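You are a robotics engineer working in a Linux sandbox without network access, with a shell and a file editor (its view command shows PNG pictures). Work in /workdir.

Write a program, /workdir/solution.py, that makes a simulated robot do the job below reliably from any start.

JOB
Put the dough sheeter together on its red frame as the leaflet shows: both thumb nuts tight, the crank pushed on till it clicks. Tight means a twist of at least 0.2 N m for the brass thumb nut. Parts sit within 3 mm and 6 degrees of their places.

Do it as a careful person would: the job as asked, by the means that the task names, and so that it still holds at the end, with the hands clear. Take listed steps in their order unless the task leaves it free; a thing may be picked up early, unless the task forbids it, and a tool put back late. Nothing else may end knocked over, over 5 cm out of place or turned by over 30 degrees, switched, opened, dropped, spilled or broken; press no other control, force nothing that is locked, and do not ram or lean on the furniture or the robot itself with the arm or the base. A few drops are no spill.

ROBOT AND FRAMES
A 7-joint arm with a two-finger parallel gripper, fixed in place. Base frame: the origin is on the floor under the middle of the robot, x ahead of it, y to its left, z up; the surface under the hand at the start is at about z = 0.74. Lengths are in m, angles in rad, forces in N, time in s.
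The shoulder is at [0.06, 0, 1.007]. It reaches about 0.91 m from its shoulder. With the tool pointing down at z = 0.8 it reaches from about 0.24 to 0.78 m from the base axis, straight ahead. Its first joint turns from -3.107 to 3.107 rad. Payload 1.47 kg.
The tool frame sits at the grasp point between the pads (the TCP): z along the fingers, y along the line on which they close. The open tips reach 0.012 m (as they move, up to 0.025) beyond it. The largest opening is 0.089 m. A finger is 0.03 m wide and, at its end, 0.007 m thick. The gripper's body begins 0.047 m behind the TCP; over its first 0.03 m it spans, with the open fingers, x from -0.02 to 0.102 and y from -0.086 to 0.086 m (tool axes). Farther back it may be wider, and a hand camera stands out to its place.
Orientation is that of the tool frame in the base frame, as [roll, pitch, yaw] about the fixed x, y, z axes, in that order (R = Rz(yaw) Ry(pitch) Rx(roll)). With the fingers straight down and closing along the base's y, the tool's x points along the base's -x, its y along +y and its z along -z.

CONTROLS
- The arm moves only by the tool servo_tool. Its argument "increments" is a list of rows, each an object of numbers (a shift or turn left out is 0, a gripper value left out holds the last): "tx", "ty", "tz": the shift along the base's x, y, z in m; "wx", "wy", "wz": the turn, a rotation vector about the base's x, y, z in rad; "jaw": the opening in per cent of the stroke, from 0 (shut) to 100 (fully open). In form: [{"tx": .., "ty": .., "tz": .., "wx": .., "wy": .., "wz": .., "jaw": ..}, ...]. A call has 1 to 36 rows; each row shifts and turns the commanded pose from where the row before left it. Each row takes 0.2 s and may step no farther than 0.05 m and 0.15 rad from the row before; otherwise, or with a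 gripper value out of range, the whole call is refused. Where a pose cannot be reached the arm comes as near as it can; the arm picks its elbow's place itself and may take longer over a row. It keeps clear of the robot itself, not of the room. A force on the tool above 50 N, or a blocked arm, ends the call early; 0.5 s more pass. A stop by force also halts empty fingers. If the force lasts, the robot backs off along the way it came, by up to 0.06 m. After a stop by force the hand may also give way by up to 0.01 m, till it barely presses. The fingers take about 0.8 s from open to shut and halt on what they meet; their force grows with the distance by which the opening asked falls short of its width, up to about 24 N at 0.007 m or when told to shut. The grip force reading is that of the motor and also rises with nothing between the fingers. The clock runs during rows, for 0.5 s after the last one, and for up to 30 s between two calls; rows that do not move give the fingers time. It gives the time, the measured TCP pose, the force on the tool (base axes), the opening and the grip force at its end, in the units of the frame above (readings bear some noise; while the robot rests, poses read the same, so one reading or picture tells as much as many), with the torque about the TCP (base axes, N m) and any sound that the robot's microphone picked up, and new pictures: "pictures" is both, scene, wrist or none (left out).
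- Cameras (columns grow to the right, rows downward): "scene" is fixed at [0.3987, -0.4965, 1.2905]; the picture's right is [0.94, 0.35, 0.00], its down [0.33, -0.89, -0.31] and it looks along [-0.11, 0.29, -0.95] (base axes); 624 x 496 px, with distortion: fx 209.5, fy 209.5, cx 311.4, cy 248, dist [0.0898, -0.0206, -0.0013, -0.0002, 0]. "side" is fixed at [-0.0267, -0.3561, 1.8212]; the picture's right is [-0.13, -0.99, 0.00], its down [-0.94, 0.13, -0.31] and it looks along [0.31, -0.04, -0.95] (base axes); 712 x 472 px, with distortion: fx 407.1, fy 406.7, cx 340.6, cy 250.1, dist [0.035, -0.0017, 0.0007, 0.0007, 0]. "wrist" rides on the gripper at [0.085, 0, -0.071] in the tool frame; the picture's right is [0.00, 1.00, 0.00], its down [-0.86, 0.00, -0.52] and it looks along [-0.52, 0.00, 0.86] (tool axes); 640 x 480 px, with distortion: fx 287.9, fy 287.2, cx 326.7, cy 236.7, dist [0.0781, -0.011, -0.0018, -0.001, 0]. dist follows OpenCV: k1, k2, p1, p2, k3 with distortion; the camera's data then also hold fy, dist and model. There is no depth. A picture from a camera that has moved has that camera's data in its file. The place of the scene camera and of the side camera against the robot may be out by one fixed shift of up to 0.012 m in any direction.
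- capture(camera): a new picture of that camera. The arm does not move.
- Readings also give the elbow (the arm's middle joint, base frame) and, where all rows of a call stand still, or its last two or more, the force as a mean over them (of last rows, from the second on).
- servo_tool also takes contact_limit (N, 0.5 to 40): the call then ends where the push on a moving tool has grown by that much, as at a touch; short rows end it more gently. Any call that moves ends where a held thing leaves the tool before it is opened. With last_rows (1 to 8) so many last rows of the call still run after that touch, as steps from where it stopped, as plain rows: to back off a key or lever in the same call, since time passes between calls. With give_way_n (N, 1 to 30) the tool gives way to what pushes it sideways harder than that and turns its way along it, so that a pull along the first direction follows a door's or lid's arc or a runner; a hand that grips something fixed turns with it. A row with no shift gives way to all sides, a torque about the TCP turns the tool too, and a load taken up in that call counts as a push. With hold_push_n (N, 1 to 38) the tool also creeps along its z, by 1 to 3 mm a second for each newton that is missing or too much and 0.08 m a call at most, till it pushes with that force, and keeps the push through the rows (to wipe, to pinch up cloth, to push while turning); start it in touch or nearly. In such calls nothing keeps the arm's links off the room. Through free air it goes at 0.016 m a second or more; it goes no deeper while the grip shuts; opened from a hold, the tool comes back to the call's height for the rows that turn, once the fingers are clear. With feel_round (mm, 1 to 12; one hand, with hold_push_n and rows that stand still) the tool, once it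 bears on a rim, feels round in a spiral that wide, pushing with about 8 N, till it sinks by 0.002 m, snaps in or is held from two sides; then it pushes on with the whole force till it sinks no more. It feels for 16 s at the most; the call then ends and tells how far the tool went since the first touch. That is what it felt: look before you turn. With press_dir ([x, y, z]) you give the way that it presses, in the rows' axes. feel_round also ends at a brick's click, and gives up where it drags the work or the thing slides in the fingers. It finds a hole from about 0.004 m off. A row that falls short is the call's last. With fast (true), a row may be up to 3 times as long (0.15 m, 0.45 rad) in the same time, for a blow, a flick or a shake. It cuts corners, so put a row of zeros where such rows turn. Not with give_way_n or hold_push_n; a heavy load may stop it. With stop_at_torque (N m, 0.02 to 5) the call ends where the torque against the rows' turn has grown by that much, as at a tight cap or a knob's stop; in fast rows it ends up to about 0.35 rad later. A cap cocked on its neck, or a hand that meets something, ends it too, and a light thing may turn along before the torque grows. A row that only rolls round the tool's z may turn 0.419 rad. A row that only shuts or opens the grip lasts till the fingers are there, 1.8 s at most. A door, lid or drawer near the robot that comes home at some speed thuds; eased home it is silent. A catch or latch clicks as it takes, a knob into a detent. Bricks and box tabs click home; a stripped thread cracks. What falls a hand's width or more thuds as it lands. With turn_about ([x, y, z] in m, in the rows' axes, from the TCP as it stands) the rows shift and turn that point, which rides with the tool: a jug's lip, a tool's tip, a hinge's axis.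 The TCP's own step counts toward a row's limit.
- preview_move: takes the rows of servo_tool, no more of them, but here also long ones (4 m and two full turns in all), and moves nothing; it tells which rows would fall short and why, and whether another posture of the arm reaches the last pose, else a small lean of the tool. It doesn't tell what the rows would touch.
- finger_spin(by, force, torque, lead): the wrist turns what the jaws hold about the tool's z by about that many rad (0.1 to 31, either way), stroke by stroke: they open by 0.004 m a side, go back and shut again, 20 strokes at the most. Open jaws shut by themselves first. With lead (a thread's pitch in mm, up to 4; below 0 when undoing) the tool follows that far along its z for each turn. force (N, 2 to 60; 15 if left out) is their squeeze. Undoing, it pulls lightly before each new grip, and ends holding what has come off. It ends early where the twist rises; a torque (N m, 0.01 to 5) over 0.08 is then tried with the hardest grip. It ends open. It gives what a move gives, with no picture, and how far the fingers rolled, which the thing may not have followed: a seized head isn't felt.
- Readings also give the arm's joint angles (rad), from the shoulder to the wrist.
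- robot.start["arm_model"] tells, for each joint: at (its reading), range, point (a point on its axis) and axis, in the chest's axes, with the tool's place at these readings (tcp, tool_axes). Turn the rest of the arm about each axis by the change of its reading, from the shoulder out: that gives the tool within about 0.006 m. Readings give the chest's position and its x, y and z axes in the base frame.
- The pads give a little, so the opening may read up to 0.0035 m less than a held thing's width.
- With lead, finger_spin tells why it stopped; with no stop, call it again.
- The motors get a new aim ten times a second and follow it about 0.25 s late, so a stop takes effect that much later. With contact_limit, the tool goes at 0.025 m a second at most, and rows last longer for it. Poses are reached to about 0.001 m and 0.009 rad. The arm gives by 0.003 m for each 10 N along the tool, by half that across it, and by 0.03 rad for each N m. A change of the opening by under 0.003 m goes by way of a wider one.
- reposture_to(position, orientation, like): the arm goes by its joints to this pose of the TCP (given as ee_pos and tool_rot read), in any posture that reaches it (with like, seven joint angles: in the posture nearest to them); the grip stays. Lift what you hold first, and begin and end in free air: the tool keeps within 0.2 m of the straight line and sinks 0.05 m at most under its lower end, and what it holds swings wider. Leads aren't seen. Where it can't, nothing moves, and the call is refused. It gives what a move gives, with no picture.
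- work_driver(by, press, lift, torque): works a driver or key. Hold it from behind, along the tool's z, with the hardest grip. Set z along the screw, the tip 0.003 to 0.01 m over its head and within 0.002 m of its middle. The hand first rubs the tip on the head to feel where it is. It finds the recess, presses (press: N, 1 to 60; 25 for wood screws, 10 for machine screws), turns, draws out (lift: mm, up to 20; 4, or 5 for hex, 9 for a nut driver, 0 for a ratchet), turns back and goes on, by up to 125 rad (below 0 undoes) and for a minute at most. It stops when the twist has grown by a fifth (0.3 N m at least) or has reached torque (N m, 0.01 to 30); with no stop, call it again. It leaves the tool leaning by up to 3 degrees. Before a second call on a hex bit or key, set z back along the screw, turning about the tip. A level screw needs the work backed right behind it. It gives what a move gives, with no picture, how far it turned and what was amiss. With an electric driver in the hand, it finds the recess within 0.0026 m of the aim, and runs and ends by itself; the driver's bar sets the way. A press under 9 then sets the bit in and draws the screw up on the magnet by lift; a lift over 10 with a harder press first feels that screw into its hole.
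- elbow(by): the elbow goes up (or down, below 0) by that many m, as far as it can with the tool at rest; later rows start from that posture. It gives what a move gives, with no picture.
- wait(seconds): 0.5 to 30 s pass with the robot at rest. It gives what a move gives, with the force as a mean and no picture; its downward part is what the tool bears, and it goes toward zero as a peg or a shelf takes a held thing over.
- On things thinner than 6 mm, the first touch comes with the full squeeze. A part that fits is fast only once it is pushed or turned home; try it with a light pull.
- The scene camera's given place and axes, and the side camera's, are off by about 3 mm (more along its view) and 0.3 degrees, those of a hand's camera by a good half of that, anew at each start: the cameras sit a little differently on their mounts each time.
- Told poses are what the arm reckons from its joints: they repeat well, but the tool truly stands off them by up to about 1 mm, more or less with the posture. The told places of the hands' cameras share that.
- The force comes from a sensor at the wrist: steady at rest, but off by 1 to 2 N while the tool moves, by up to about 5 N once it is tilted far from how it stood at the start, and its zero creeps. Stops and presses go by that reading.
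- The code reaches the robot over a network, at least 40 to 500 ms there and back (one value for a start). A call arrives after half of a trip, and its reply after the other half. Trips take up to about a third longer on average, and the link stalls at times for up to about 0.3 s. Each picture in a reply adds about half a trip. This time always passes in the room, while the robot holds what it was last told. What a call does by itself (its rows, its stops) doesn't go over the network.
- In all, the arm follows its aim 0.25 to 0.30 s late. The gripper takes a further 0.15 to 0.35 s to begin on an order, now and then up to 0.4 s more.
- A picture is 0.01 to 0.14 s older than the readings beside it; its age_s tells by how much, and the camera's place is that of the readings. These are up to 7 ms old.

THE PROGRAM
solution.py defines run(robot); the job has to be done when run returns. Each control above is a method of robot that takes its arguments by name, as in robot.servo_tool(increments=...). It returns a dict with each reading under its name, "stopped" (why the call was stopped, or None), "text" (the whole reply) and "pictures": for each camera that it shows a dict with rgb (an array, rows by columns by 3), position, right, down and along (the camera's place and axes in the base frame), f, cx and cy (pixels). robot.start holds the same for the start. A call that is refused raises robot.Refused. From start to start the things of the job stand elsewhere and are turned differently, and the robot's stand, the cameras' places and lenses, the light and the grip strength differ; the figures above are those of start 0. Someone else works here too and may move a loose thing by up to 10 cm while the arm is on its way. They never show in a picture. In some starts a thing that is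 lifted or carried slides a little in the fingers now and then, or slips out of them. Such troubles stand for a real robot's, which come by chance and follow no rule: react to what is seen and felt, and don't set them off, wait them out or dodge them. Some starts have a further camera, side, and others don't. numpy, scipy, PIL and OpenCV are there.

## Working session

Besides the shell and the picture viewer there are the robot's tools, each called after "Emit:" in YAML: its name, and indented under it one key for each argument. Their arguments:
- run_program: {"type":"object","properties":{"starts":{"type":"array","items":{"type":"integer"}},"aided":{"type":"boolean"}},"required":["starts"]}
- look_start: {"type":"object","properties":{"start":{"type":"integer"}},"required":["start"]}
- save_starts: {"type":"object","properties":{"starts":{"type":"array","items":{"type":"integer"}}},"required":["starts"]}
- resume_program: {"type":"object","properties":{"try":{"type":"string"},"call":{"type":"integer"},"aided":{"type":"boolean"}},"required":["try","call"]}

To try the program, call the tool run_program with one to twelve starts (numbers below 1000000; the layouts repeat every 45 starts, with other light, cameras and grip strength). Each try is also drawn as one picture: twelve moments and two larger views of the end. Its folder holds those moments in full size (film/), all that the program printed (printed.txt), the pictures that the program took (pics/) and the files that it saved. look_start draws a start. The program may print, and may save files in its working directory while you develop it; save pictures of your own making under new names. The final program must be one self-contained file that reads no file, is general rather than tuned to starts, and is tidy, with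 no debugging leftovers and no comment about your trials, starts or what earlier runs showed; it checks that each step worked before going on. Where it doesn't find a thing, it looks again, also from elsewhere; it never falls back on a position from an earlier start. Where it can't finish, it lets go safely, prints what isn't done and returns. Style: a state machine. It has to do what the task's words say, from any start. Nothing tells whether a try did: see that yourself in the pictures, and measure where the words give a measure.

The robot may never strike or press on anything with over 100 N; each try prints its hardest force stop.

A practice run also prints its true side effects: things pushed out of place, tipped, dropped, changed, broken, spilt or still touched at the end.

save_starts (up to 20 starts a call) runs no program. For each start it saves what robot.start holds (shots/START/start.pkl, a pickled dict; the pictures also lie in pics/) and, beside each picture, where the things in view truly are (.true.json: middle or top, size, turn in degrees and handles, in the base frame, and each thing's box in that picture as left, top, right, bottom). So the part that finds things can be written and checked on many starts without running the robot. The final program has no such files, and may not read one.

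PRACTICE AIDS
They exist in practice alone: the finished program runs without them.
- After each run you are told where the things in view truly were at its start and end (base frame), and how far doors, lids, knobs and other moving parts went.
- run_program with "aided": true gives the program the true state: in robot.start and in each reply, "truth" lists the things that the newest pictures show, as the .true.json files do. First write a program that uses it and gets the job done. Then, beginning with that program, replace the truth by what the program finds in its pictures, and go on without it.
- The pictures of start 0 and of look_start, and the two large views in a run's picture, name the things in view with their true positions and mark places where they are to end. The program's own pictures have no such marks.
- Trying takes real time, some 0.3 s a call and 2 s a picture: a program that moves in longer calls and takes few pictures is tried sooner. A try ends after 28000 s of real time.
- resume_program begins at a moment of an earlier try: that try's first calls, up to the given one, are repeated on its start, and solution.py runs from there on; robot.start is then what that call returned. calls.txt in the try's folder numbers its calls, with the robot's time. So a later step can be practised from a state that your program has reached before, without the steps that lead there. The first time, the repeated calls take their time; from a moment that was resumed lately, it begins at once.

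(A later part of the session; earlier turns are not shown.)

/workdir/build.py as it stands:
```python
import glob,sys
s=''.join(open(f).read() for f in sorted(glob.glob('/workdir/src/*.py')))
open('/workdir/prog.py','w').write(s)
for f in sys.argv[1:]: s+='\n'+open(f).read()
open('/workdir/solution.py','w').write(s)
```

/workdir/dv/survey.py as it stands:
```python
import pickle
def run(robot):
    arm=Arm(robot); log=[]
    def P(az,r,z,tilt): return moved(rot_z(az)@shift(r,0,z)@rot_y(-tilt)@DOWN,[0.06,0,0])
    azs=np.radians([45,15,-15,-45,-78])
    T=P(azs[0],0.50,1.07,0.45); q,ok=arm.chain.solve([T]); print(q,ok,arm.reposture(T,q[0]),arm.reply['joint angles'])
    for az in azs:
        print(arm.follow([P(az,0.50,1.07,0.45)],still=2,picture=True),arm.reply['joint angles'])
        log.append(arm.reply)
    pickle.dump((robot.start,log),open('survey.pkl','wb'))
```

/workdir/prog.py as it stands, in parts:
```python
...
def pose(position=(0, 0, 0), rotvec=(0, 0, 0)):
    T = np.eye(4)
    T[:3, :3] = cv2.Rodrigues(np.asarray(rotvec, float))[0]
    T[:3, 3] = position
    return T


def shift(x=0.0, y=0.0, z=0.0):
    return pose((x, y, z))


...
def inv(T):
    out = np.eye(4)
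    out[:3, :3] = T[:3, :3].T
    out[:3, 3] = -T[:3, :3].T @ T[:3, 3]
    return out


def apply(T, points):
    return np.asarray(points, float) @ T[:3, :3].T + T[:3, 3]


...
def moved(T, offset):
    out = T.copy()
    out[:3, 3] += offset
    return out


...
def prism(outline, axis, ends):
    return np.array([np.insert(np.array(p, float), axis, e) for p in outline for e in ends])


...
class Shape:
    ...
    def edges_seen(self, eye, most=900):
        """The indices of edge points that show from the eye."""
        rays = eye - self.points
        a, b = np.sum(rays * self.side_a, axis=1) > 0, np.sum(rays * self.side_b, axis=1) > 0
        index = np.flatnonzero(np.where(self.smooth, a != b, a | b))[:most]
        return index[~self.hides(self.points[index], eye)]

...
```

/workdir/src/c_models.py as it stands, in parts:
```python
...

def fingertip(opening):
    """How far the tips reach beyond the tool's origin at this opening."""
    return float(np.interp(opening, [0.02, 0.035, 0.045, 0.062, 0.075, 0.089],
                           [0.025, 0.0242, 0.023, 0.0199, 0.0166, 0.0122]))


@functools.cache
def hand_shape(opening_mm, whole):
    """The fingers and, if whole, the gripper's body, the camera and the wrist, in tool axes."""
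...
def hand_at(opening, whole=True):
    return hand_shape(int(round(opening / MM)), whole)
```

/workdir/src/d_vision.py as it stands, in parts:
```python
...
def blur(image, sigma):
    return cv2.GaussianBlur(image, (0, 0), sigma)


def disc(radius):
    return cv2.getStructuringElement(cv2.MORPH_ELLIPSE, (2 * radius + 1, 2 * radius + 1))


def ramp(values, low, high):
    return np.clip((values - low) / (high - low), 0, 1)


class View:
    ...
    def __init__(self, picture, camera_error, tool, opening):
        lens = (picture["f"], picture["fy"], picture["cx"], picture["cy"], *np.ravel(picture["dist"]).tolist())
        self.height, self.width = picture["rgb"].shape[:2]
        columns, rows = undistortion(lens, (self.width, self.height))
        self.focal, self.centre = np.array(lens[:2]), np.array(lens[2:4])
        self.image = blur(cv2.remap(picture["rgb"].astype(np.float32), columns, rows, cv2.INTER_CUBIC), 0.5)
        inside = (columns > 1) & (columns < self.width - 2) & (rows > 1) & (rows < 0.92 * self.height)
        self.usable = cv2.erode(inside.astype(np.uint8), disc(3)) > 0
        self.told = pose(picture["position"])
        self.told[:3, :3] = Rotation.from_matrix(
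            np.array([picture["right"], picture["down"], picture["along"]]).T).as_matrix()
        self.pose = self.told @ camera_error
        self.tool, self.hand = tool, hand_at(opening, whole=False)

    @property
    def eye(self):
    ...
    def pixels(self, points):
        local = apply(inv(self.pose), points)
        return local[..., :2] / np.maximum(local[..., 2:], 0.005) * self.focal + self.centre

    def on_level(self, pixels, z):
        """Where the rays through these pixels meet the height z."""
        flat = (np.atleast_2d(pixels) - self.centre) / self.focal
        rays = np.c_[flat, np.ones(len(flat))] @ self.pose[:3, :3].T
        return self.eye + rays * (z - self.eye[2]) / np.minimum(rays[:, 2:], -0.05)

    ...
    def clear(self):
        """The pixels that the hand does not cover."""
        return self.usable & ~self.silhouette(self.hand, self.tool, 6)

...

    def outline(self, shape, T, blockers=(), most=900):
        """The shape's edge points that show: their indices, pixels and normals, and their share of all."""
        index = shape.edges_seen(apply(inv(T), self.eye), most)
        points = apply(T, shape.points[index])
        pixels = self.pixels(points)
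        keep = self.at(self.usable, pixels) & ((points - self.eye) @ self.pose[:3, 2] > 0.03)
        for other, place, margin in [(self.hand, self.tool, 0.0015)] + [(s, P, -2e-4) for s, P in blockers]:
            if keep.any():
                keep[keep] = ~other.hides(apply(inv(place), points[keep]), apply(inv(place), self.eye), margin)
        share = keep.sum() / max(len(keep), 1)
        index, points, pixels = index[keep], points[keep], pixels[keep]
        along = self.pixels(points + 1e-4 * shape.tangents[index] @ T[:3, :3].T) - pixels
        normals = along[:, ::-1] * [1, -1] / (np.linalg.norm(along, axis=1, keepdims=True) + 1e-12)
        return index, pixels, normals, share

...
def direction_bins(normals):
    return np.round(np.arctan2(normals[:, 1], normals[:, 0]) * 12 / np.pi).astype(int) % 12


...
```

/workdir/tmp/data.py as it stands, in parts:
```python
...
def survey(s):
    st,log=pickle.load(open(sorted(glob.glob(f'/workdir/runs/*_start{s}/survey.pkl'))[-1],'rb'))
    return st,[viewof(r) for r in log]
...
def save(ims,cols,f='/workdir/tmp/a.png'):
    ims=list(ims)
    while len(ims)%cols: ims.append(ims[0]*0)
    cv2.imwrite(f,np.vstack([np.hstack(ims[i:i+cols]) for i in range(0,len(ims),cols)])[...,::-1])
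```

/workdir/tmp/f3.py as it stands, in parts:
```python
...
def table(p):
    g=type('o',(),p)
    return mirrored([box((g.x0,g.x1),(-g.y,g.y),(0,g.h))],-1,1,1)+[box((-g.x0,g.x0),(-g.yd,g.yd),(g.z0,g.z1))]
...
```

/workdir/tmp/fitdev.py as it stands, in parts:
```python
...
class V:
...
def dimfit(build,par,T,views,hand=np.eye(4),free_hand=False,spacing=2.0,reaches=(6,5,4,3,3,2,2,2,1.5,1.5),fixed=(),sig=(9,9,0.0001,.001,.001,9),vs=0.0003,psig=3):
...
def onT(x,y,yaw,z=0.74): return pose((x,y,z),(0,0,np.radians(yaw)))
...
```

View /workdir/tmp/a.png

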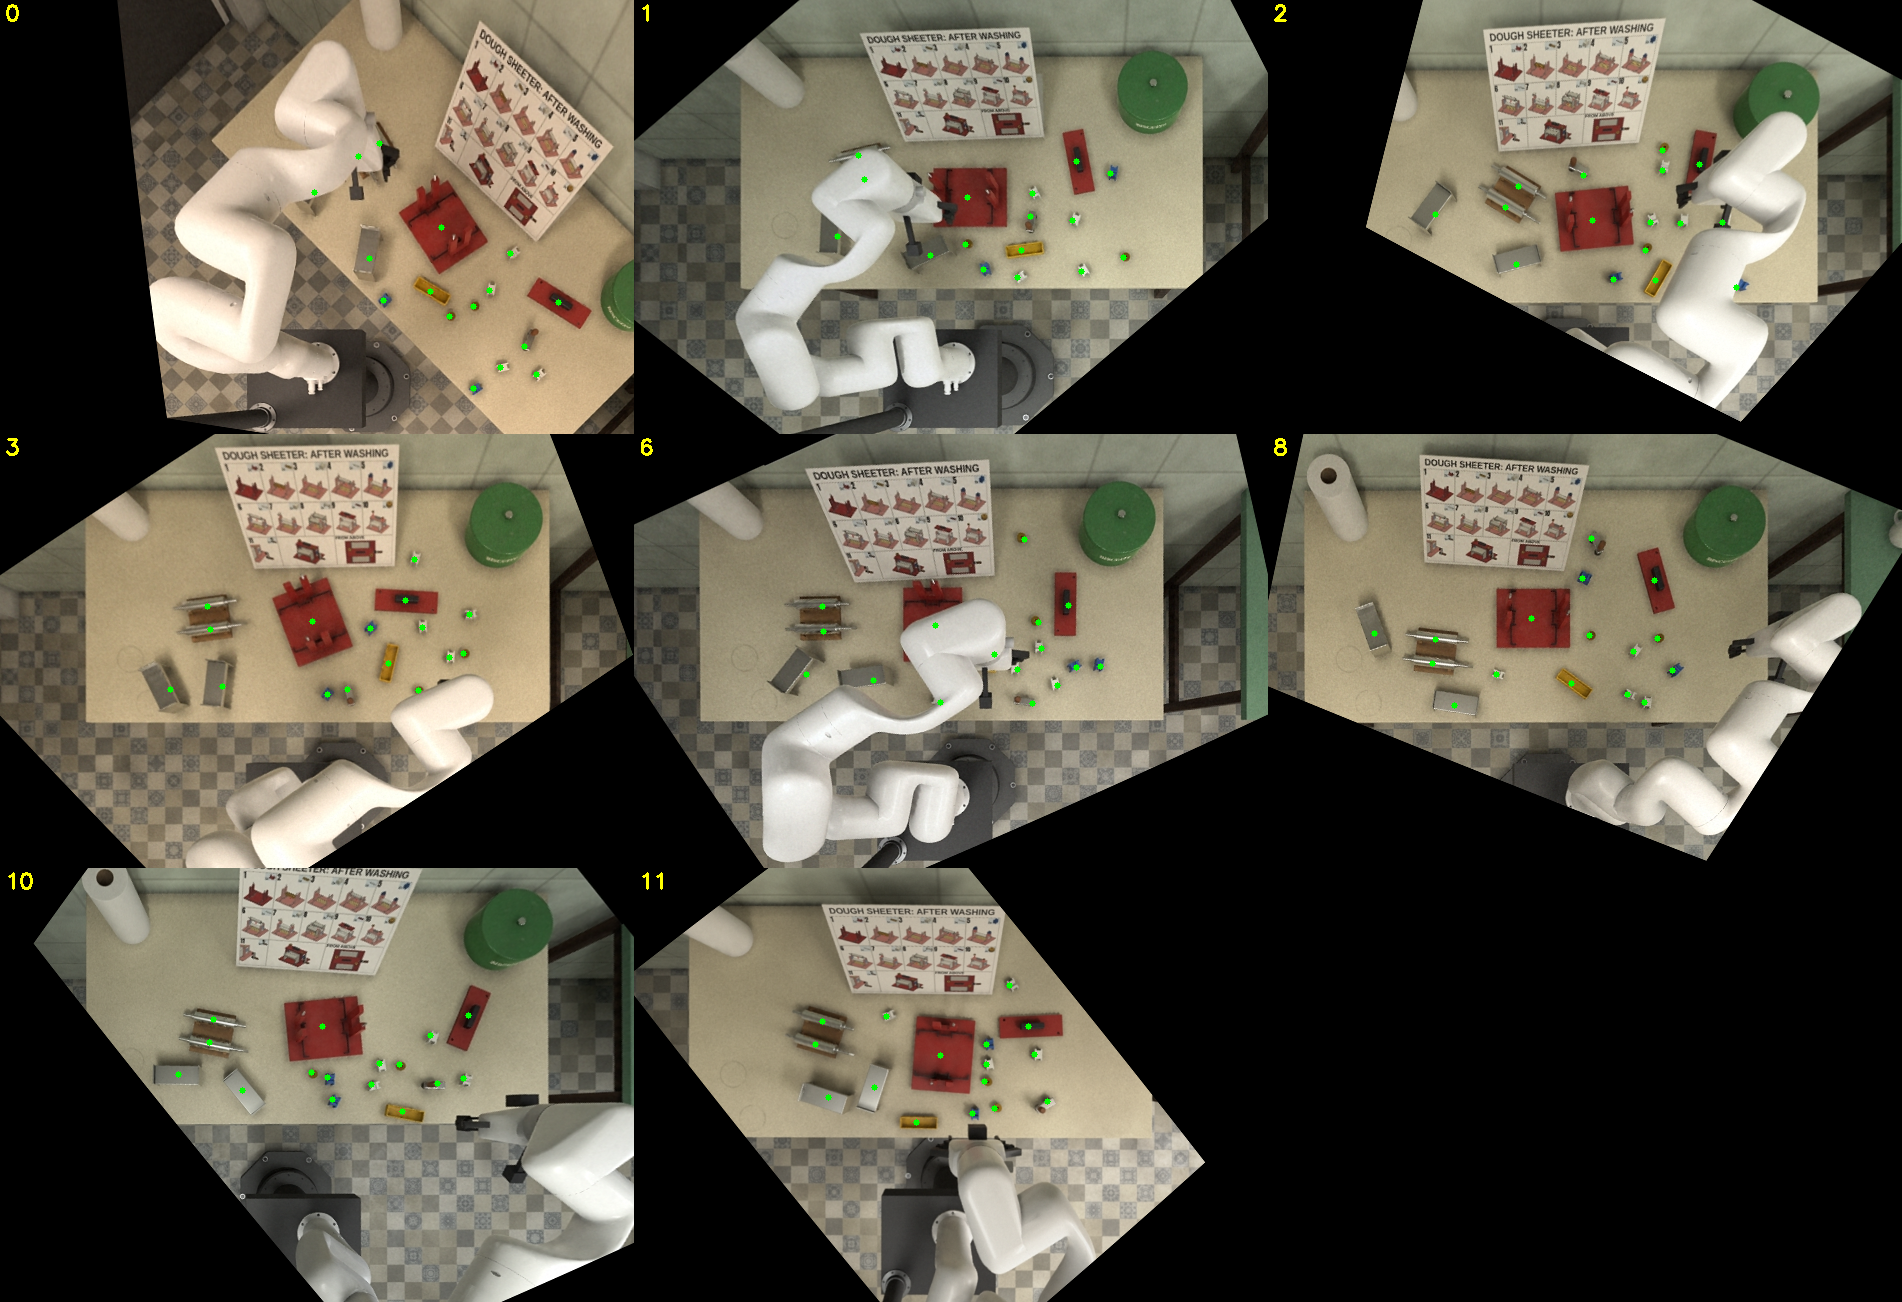

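```bash
cd /workdir/tmp; cat > t3.py <<'E'
from data import *
import fitdev as F
for s,x,y,yaw in ((1,0.735,0.0,0),(8,0.745,0.25,0),(6,0.725,0.08,3)):
    vs=[F.V(f) for f in sorted(glob.glob(f'/workdir/runs/007_start{s}/pics/*wrist.png'))]
    for v in vs: v.ok[440:]=0
    def build(p):
        c,sn=np.cos(np.radians(p['a'])),np.sin(np.radians(p['a']))
        return [prism([(0,p['z']),(p['h']*sn,p['z']+p['h']*c),(p['h']*sn+1,p['z']+p['h']*c-0.5),(1,p['z']-0.5)],1,(-p['w'],p['w']))]
    par=dict(a=30,z=3,h=297,w=210)
    p,T,_=F.dimfit(build,par,F.onT(x,y,yaw),vs,spacing=4,reaches=(30,30,20,20,14,10,8,6,5,4,3,3,2,2,2),vs=0.001,psig=30)
    if s==1: ims=[]
    vv=[v for v in vs if hasattr(v,'dbg') and len(v.dbg[0])>40][:3]
    for v in vv:
        im=v.rgb.copy()
        for q in v.dbg[0]: cv2.circle(im,(int(q[0]),int(q[1])),1,(0,255,0),-1)
        ims.append(im)
save(ims,3)
E
python3 t3.py
```

```text
a=50.28(1.02) z=18.38(1.38) h=296.72(30.00) w=192.47(0.60)
pose [ 0.7299 -0.0188  0.74  ] [ 0.01 -0.    1.69] med res 0.09 hand mm [-0.  0.  0. -0. -0. -0.]
view rms mm/mrad [1.01 1.43 0.81 3.22 2.34 1.75]
a=29.37(0.36) z=-2.29(1.98) h=296.83(30.00) w=209.90(29.96)
pose [0.7591 0.2748 0.74  ] [ 0.01 -0.   -3.84] med res 0.07 hand mm [ 0. -0. -0.  0.  0. -0.]
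view rms mm/mrad [0.83 0.7  0.39 1.16 2.15 1.47]
a=29.83(0.41) z=2.24(1.25) h=296.68(29.99) w=210.65(0.50)
pose [0.7124 0.0682 0.74  ] [-0.01 -0.    2.63] med res 0.08 hand mm [ 0. -0. -0.  0.  0. -0.]
view rms mm/mrad [0.78 0.35 0.45 0.56 2.26 0.5 ]
```

View /workdir/tmp/a.png

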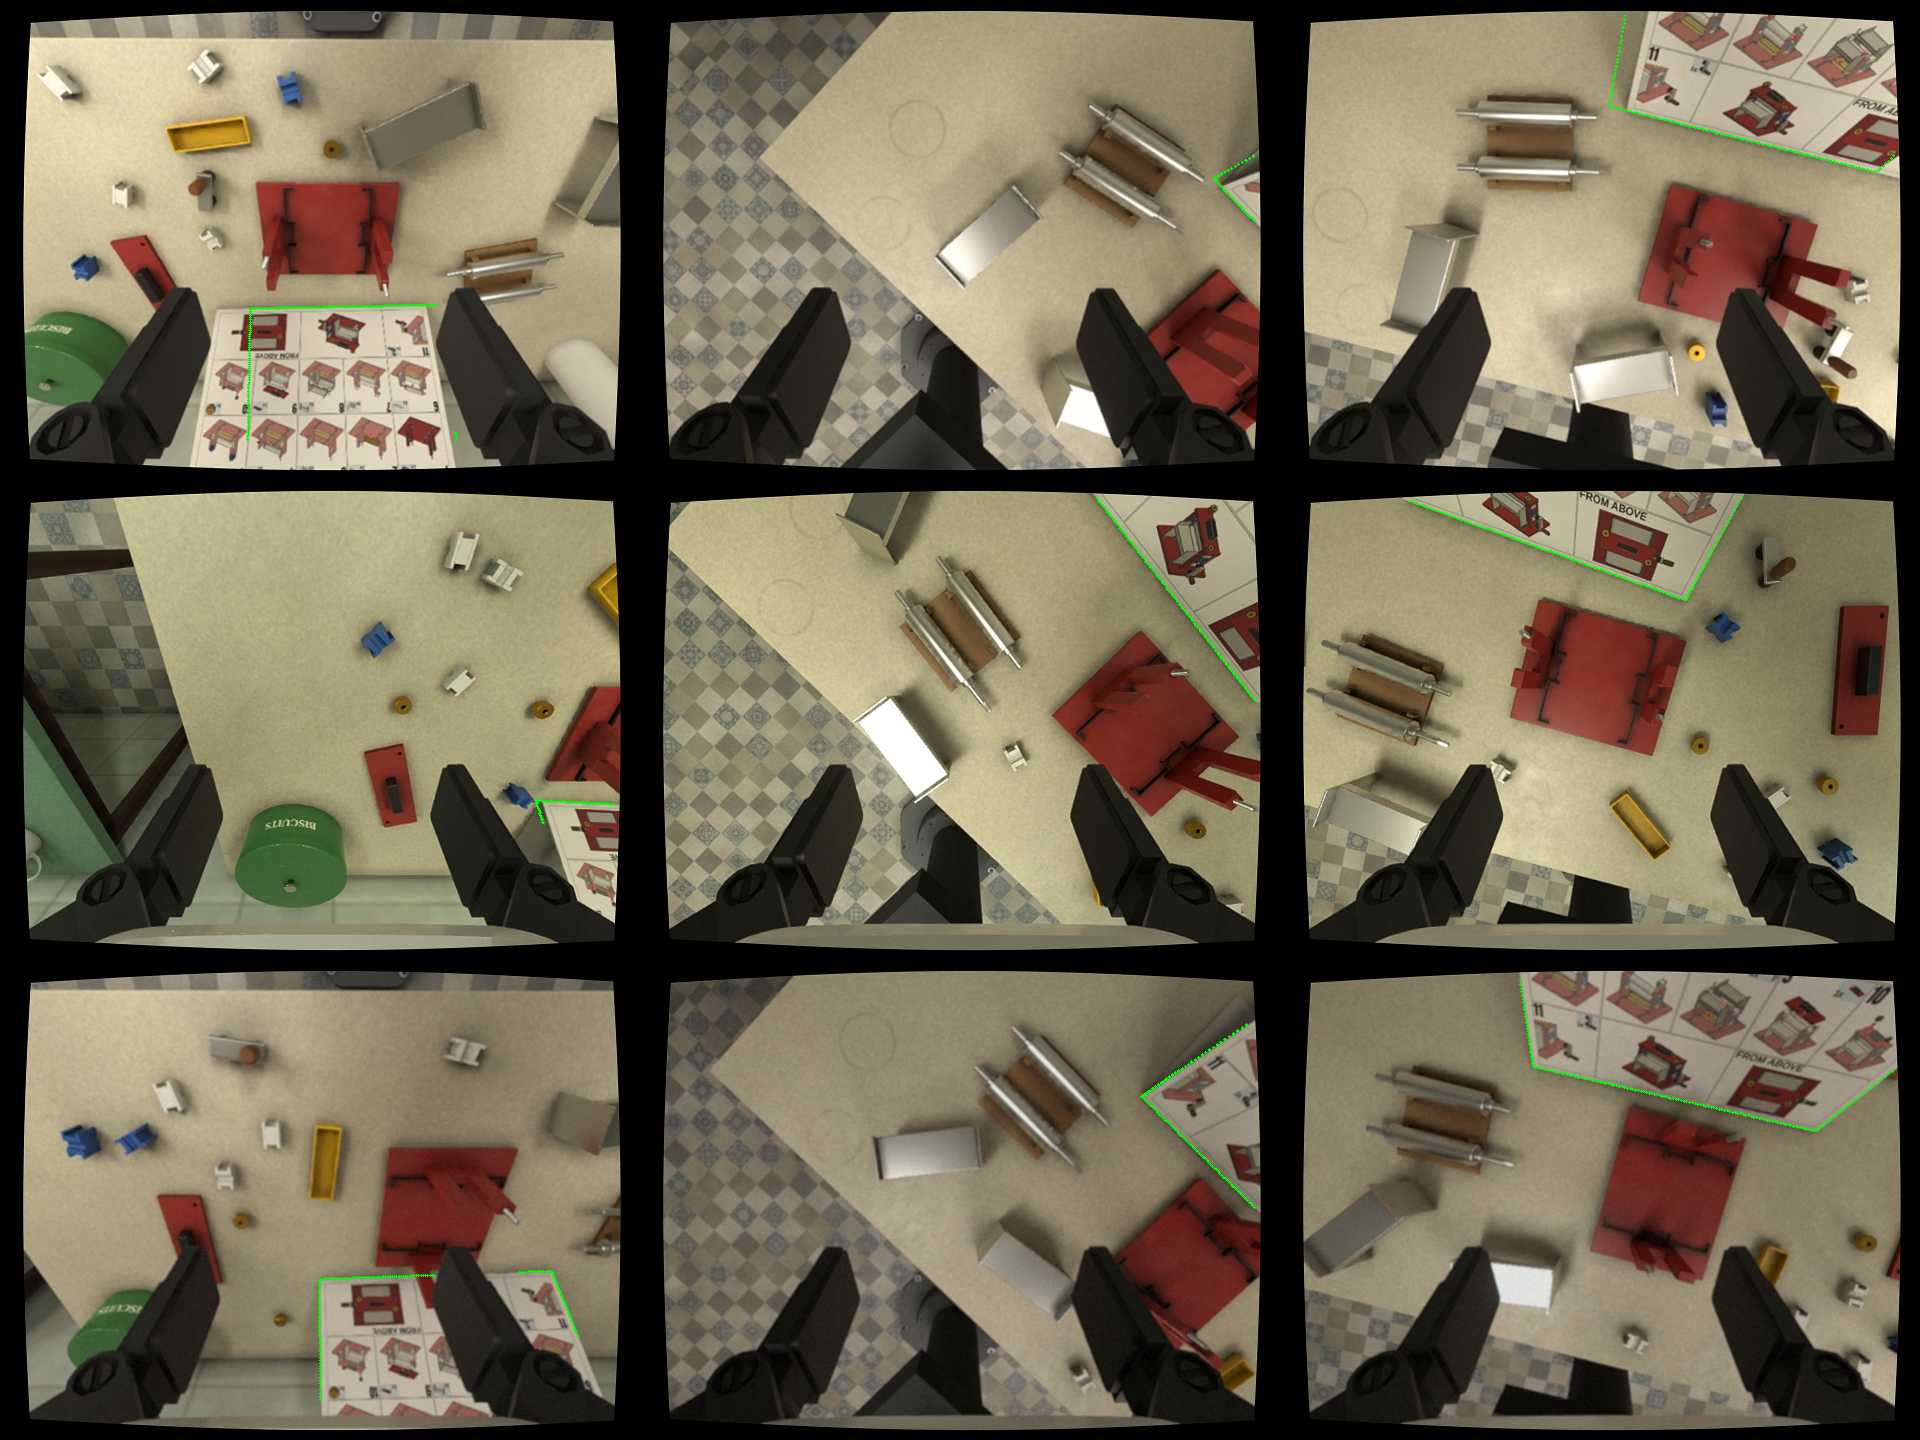

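```bash
cd /workdir; python3 - <<'E'
s=open('src/c_models.py').read()
s=s.replace('''def fingertip(opening):''','''def leaflet_solids():
    """The sheet leans back from its lower edge, which lies along y."""
    return [prism([(0, 2), (148.5, 259.2), (149.5, 258.7), (1, 1.5)], 1, (-210, 210))]


def fingertip(opening):''')
open('src/c_models.py','w').write(s)
s=open('src/d_vision.py').read()
s=s.replace('''    def outline(self, shape, T, blockers=(), most=900):''','''    def evidence(self, grow):
        """The edge maps, widened: above 0 for an edge, below 0 for none, 0 where nothing shows."""
        if grow not in self.widened:
            kernel = np.ones((grow + 1, grow + 1), np.uint8)
            self.widened[grow] = np.array([(cv2.dilate(m, kernel) - EDGE_BY_CHANCE) * self.clear
                                           for m in self.edge_maps], np.float32)
        return self.widened[grow]

    @functools.cached_property
    def chroma(self):
        logs = np.log(np.maximum(blur(self.image, 0.8), 0) + 4)
        return logs[..., [0, 2]] - logs[..., [1]]

    def tint(self, name, table_chroma):
        """How well each pixel goes with a colour, judged against that of the table."""
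        if name not in self.tints:
            red, blue = np.moveaxis(self.chroma - table_chroma, 2, 0)
            if name == "red":
                fit_ = ramp(red, 0.45, 0.6) * ramp(blue, -0.25, -0.15)
            elif name == "blue":
                fit_ = ramp(blue - red, 0.4, 0.6) * ramp(blue, 0.2, 0.3)
            elif name == "yellow":
                fit_ = ramp(-blue, 0.4, 0.55)
            elif name == "brown":
                fit_ = ramp(red, 0.12, 0.2) * ramp(-blue, 0.05, 0.12) * ramp(blue, -0.6, -0.45)
            elif name == "green":
                fit_ = ramp(-red, 0.25, 0.4) * ramp(-blue, -0.25, -0.15)
            elif name == "bare":
                fit_ = (blur(np.hypot(red, blue), 1.5) < 0.06) & (blur(self.steepness, 1.5) < 5.5)
            else:
                busy = cv2.morphologyEx((self.steepness > 9).astype(np.float32), cv2.MORPH_CLOSE, disc(3))
                fit_ = np.maximum(busy, ramp(blur(np.hypot(red, blue), 1.0), 0.05, 0.1))
            self.tints[name] = (fit_ * self.clear).astype(np.float32)
        return self.tints[name]

    def from_above(self, image, z):
        """The image laid on the height z, in the cells of the table's map."""
        seen = inv(self.pose) @ shift(*MAP_CORNER, z)
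        K = np.array([[self.focal[0], 0, self.centre[0]], [0, self.focal[1], self.centre[1]], [0, 0, 1]])
        H = K @ np.c_[seen[:3, :2] * MAP_CELL, seen[:3, 3]]
        flat = cv2.warpPerspective(image.astype(np.float32), H, MAP_SIZE, flags=cv2.WARP_INVERSE_MAP | 1)
        return flat * (np.add.outer(H[2, 1] * np.arange(MAP_SIZE[1]), H[2, 0] * np.arange(MAP_SIZE[0])) > -H[2, 2])

    def outline(self, shape, T, blockers=(), most=900):''')
s=s.replace('''        self.tool, self.hand = tool, hand_at(opening, whole=False)
''','''        self.tool, self.hand = tool, hand_at(opening, whole=False)
        self.tints, self.widened = {}, {}
''')
s=s.replace('''@functools.cache
def undistortion''','''EDGE_BY_CHANCE = 0.3
MAP_CORNER, MAP_CELL, MAP_SIZE = np.array([-0.5, -1.05]), 0.003, (540, 700)


@functools.cache
def undistortion''')
s+='''

def scan(shape, starts, views, span, step, tints=None):
    """Slides the shape over a level grid round each start; gives (score, pose), best first."""
    line = np.arange(-round(span / step), round(span / step) + 1) * step
    grid = np.array([(x, y, 0) for x in line for y in line if np.hypot(x, y) <= span + step / 2])
    found = []
    for T in starts:
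        edges, colour, shown, whole = np.zeros(len(grid)), np.zeros(len(grid)), np.zeros(len(grid)), 0
        for n, view in enumerate(views):
            index = shape.edges_seen(apply(inv(T), view.eye), 220)
            points = apply(T, shape.points[index])
            along = view.pixels(points + 1e-4 * shape.tangents[index] @ T[:3, :3].T) - view.pixels(points)
            distance = np.median(np.linalg.norm(points - view.eye, axis=1))
            maps = view.evidence(int(np.clip(round(step * view.focal[0] / distance), 1, 12)))
            u, v = view.cells(np.vstack([points, apply(T, shape.inner[:30])]), grid)
            bins = direction_bins(along[:, ::-1] * [1, -1])
            edges += maps[bins, v[:, :len(index)], u[:, :len(index)]].mean(axis=1)
            shown += view.clear[v[:, :len(index)], u[:, :len(index)]].mean(axis=1)
            if tints:
                inner = v[:, len(index):], u[:, len(index):]
                colour += ((tints[n][inner] - 0.5) * view.clear[inner]).mean(axis=1)
        scores = (edges + 0.4 * colour) / (shown + 0.3)
        found.append((scores.max(), moved(T, grid[scores.argmax()])))
    return sorted(found, key=lambda item: -item[0])
'''
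s=s.replace("shown, whole = np.zeros(len(grid)), np.zeros(len(grid)), np.zeros(len(grid)), 0","shown = np.zeros((3, len(grid)))")
s=s.replace('''    def on_level(self, pixels, z):''','''    def cells(self, points, offsets):
        """The column and row of each point under each offset, held to the picture's border."""
        x, y, z = (apply(inv(self.pose), points).T.astype(np.float32)[:, None, :]
                   + (offsets @ self.pose[:3, :3]).T.astype(np.float32)[:, :, None])
        z = np.maximum(z, 0.005)
        return [np.clip(c / z * np.float32(self.focal[k]) + np.float32(self.centre[k] + 0.5), 0, size - 1).astype(int)
                for k, (c, size) in enumerate(((x, self.width), (y, self.height)))]

    def on_level(self, pixels, z):''')
s=s.replace("cv2.erode(inside.astype(np.uint8), disc(3)) > 0","cv2.erode(inside.astype(np.uint8), disc(3), borderValue=0) > 0")
open('src/d_vision.py','w').write(s)
E
python3 build.py dv/survey.py; cd tmp; cat > t4.py <<'E'
from data import *
ims=[]
for s in [0,3,6,9,11,12]:
    st,vs=survey(s)
    ch=[]
    for v in vs:
        m=(blur(v.steepness,3)<4)&v.clear; ch.append(v.chroma[m][::20])
    tc=np.median(np.vstack(ch),0); print(s,tc)
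    seen=sum(v.from_above(v.clear,0.74) for v in vs)
    bare=sum(v.from_above(cv2.morphologyEx(v.tint('bare',tc),cv2.MORPH_OPEN,disc(6)),0.74) for v in vs)/(seen+0.1)
    odd=sum(v.from_above(v.tint('odd',tc),0.752) for v in vs)/(seen+0.1)
    col=[sum(v.from_above(v.tint(n,tc),0.752) for v in vs)/(seen+0.1) for n in('red','yellow','blue','brown','green')]
    im=np.dstack([odd,odd,np.maximum(odd,bare*0.5)]); im2=np.dstack([col[0]+col[1]+0.6*col[3],col[1]+col[4]+0.3*col[3],col[2]])
    for i in (im,im2): ims.append((np.clip(i,0,1)*255).astype(np.uint8).transpose(1,0,2)[::-1,::-1][:400,30:670].copy())
save(ims[0::2][:3]+ims[1::2][:3]+ims[0::2][3:]+ims[1::2][3:],3)
E
python3 t4.py
```

```text
0 [ 0.08489132 -0.216357  ]
3 [ 0.0742898  -0.24393272]
6 [ 0.07109284 -0.19807315]
9 [ 0.02539253 -0.15084982]
11 [ 0.09736514 -0.20002723]
12 [ 0.02718639 -0.1921444 ]
```

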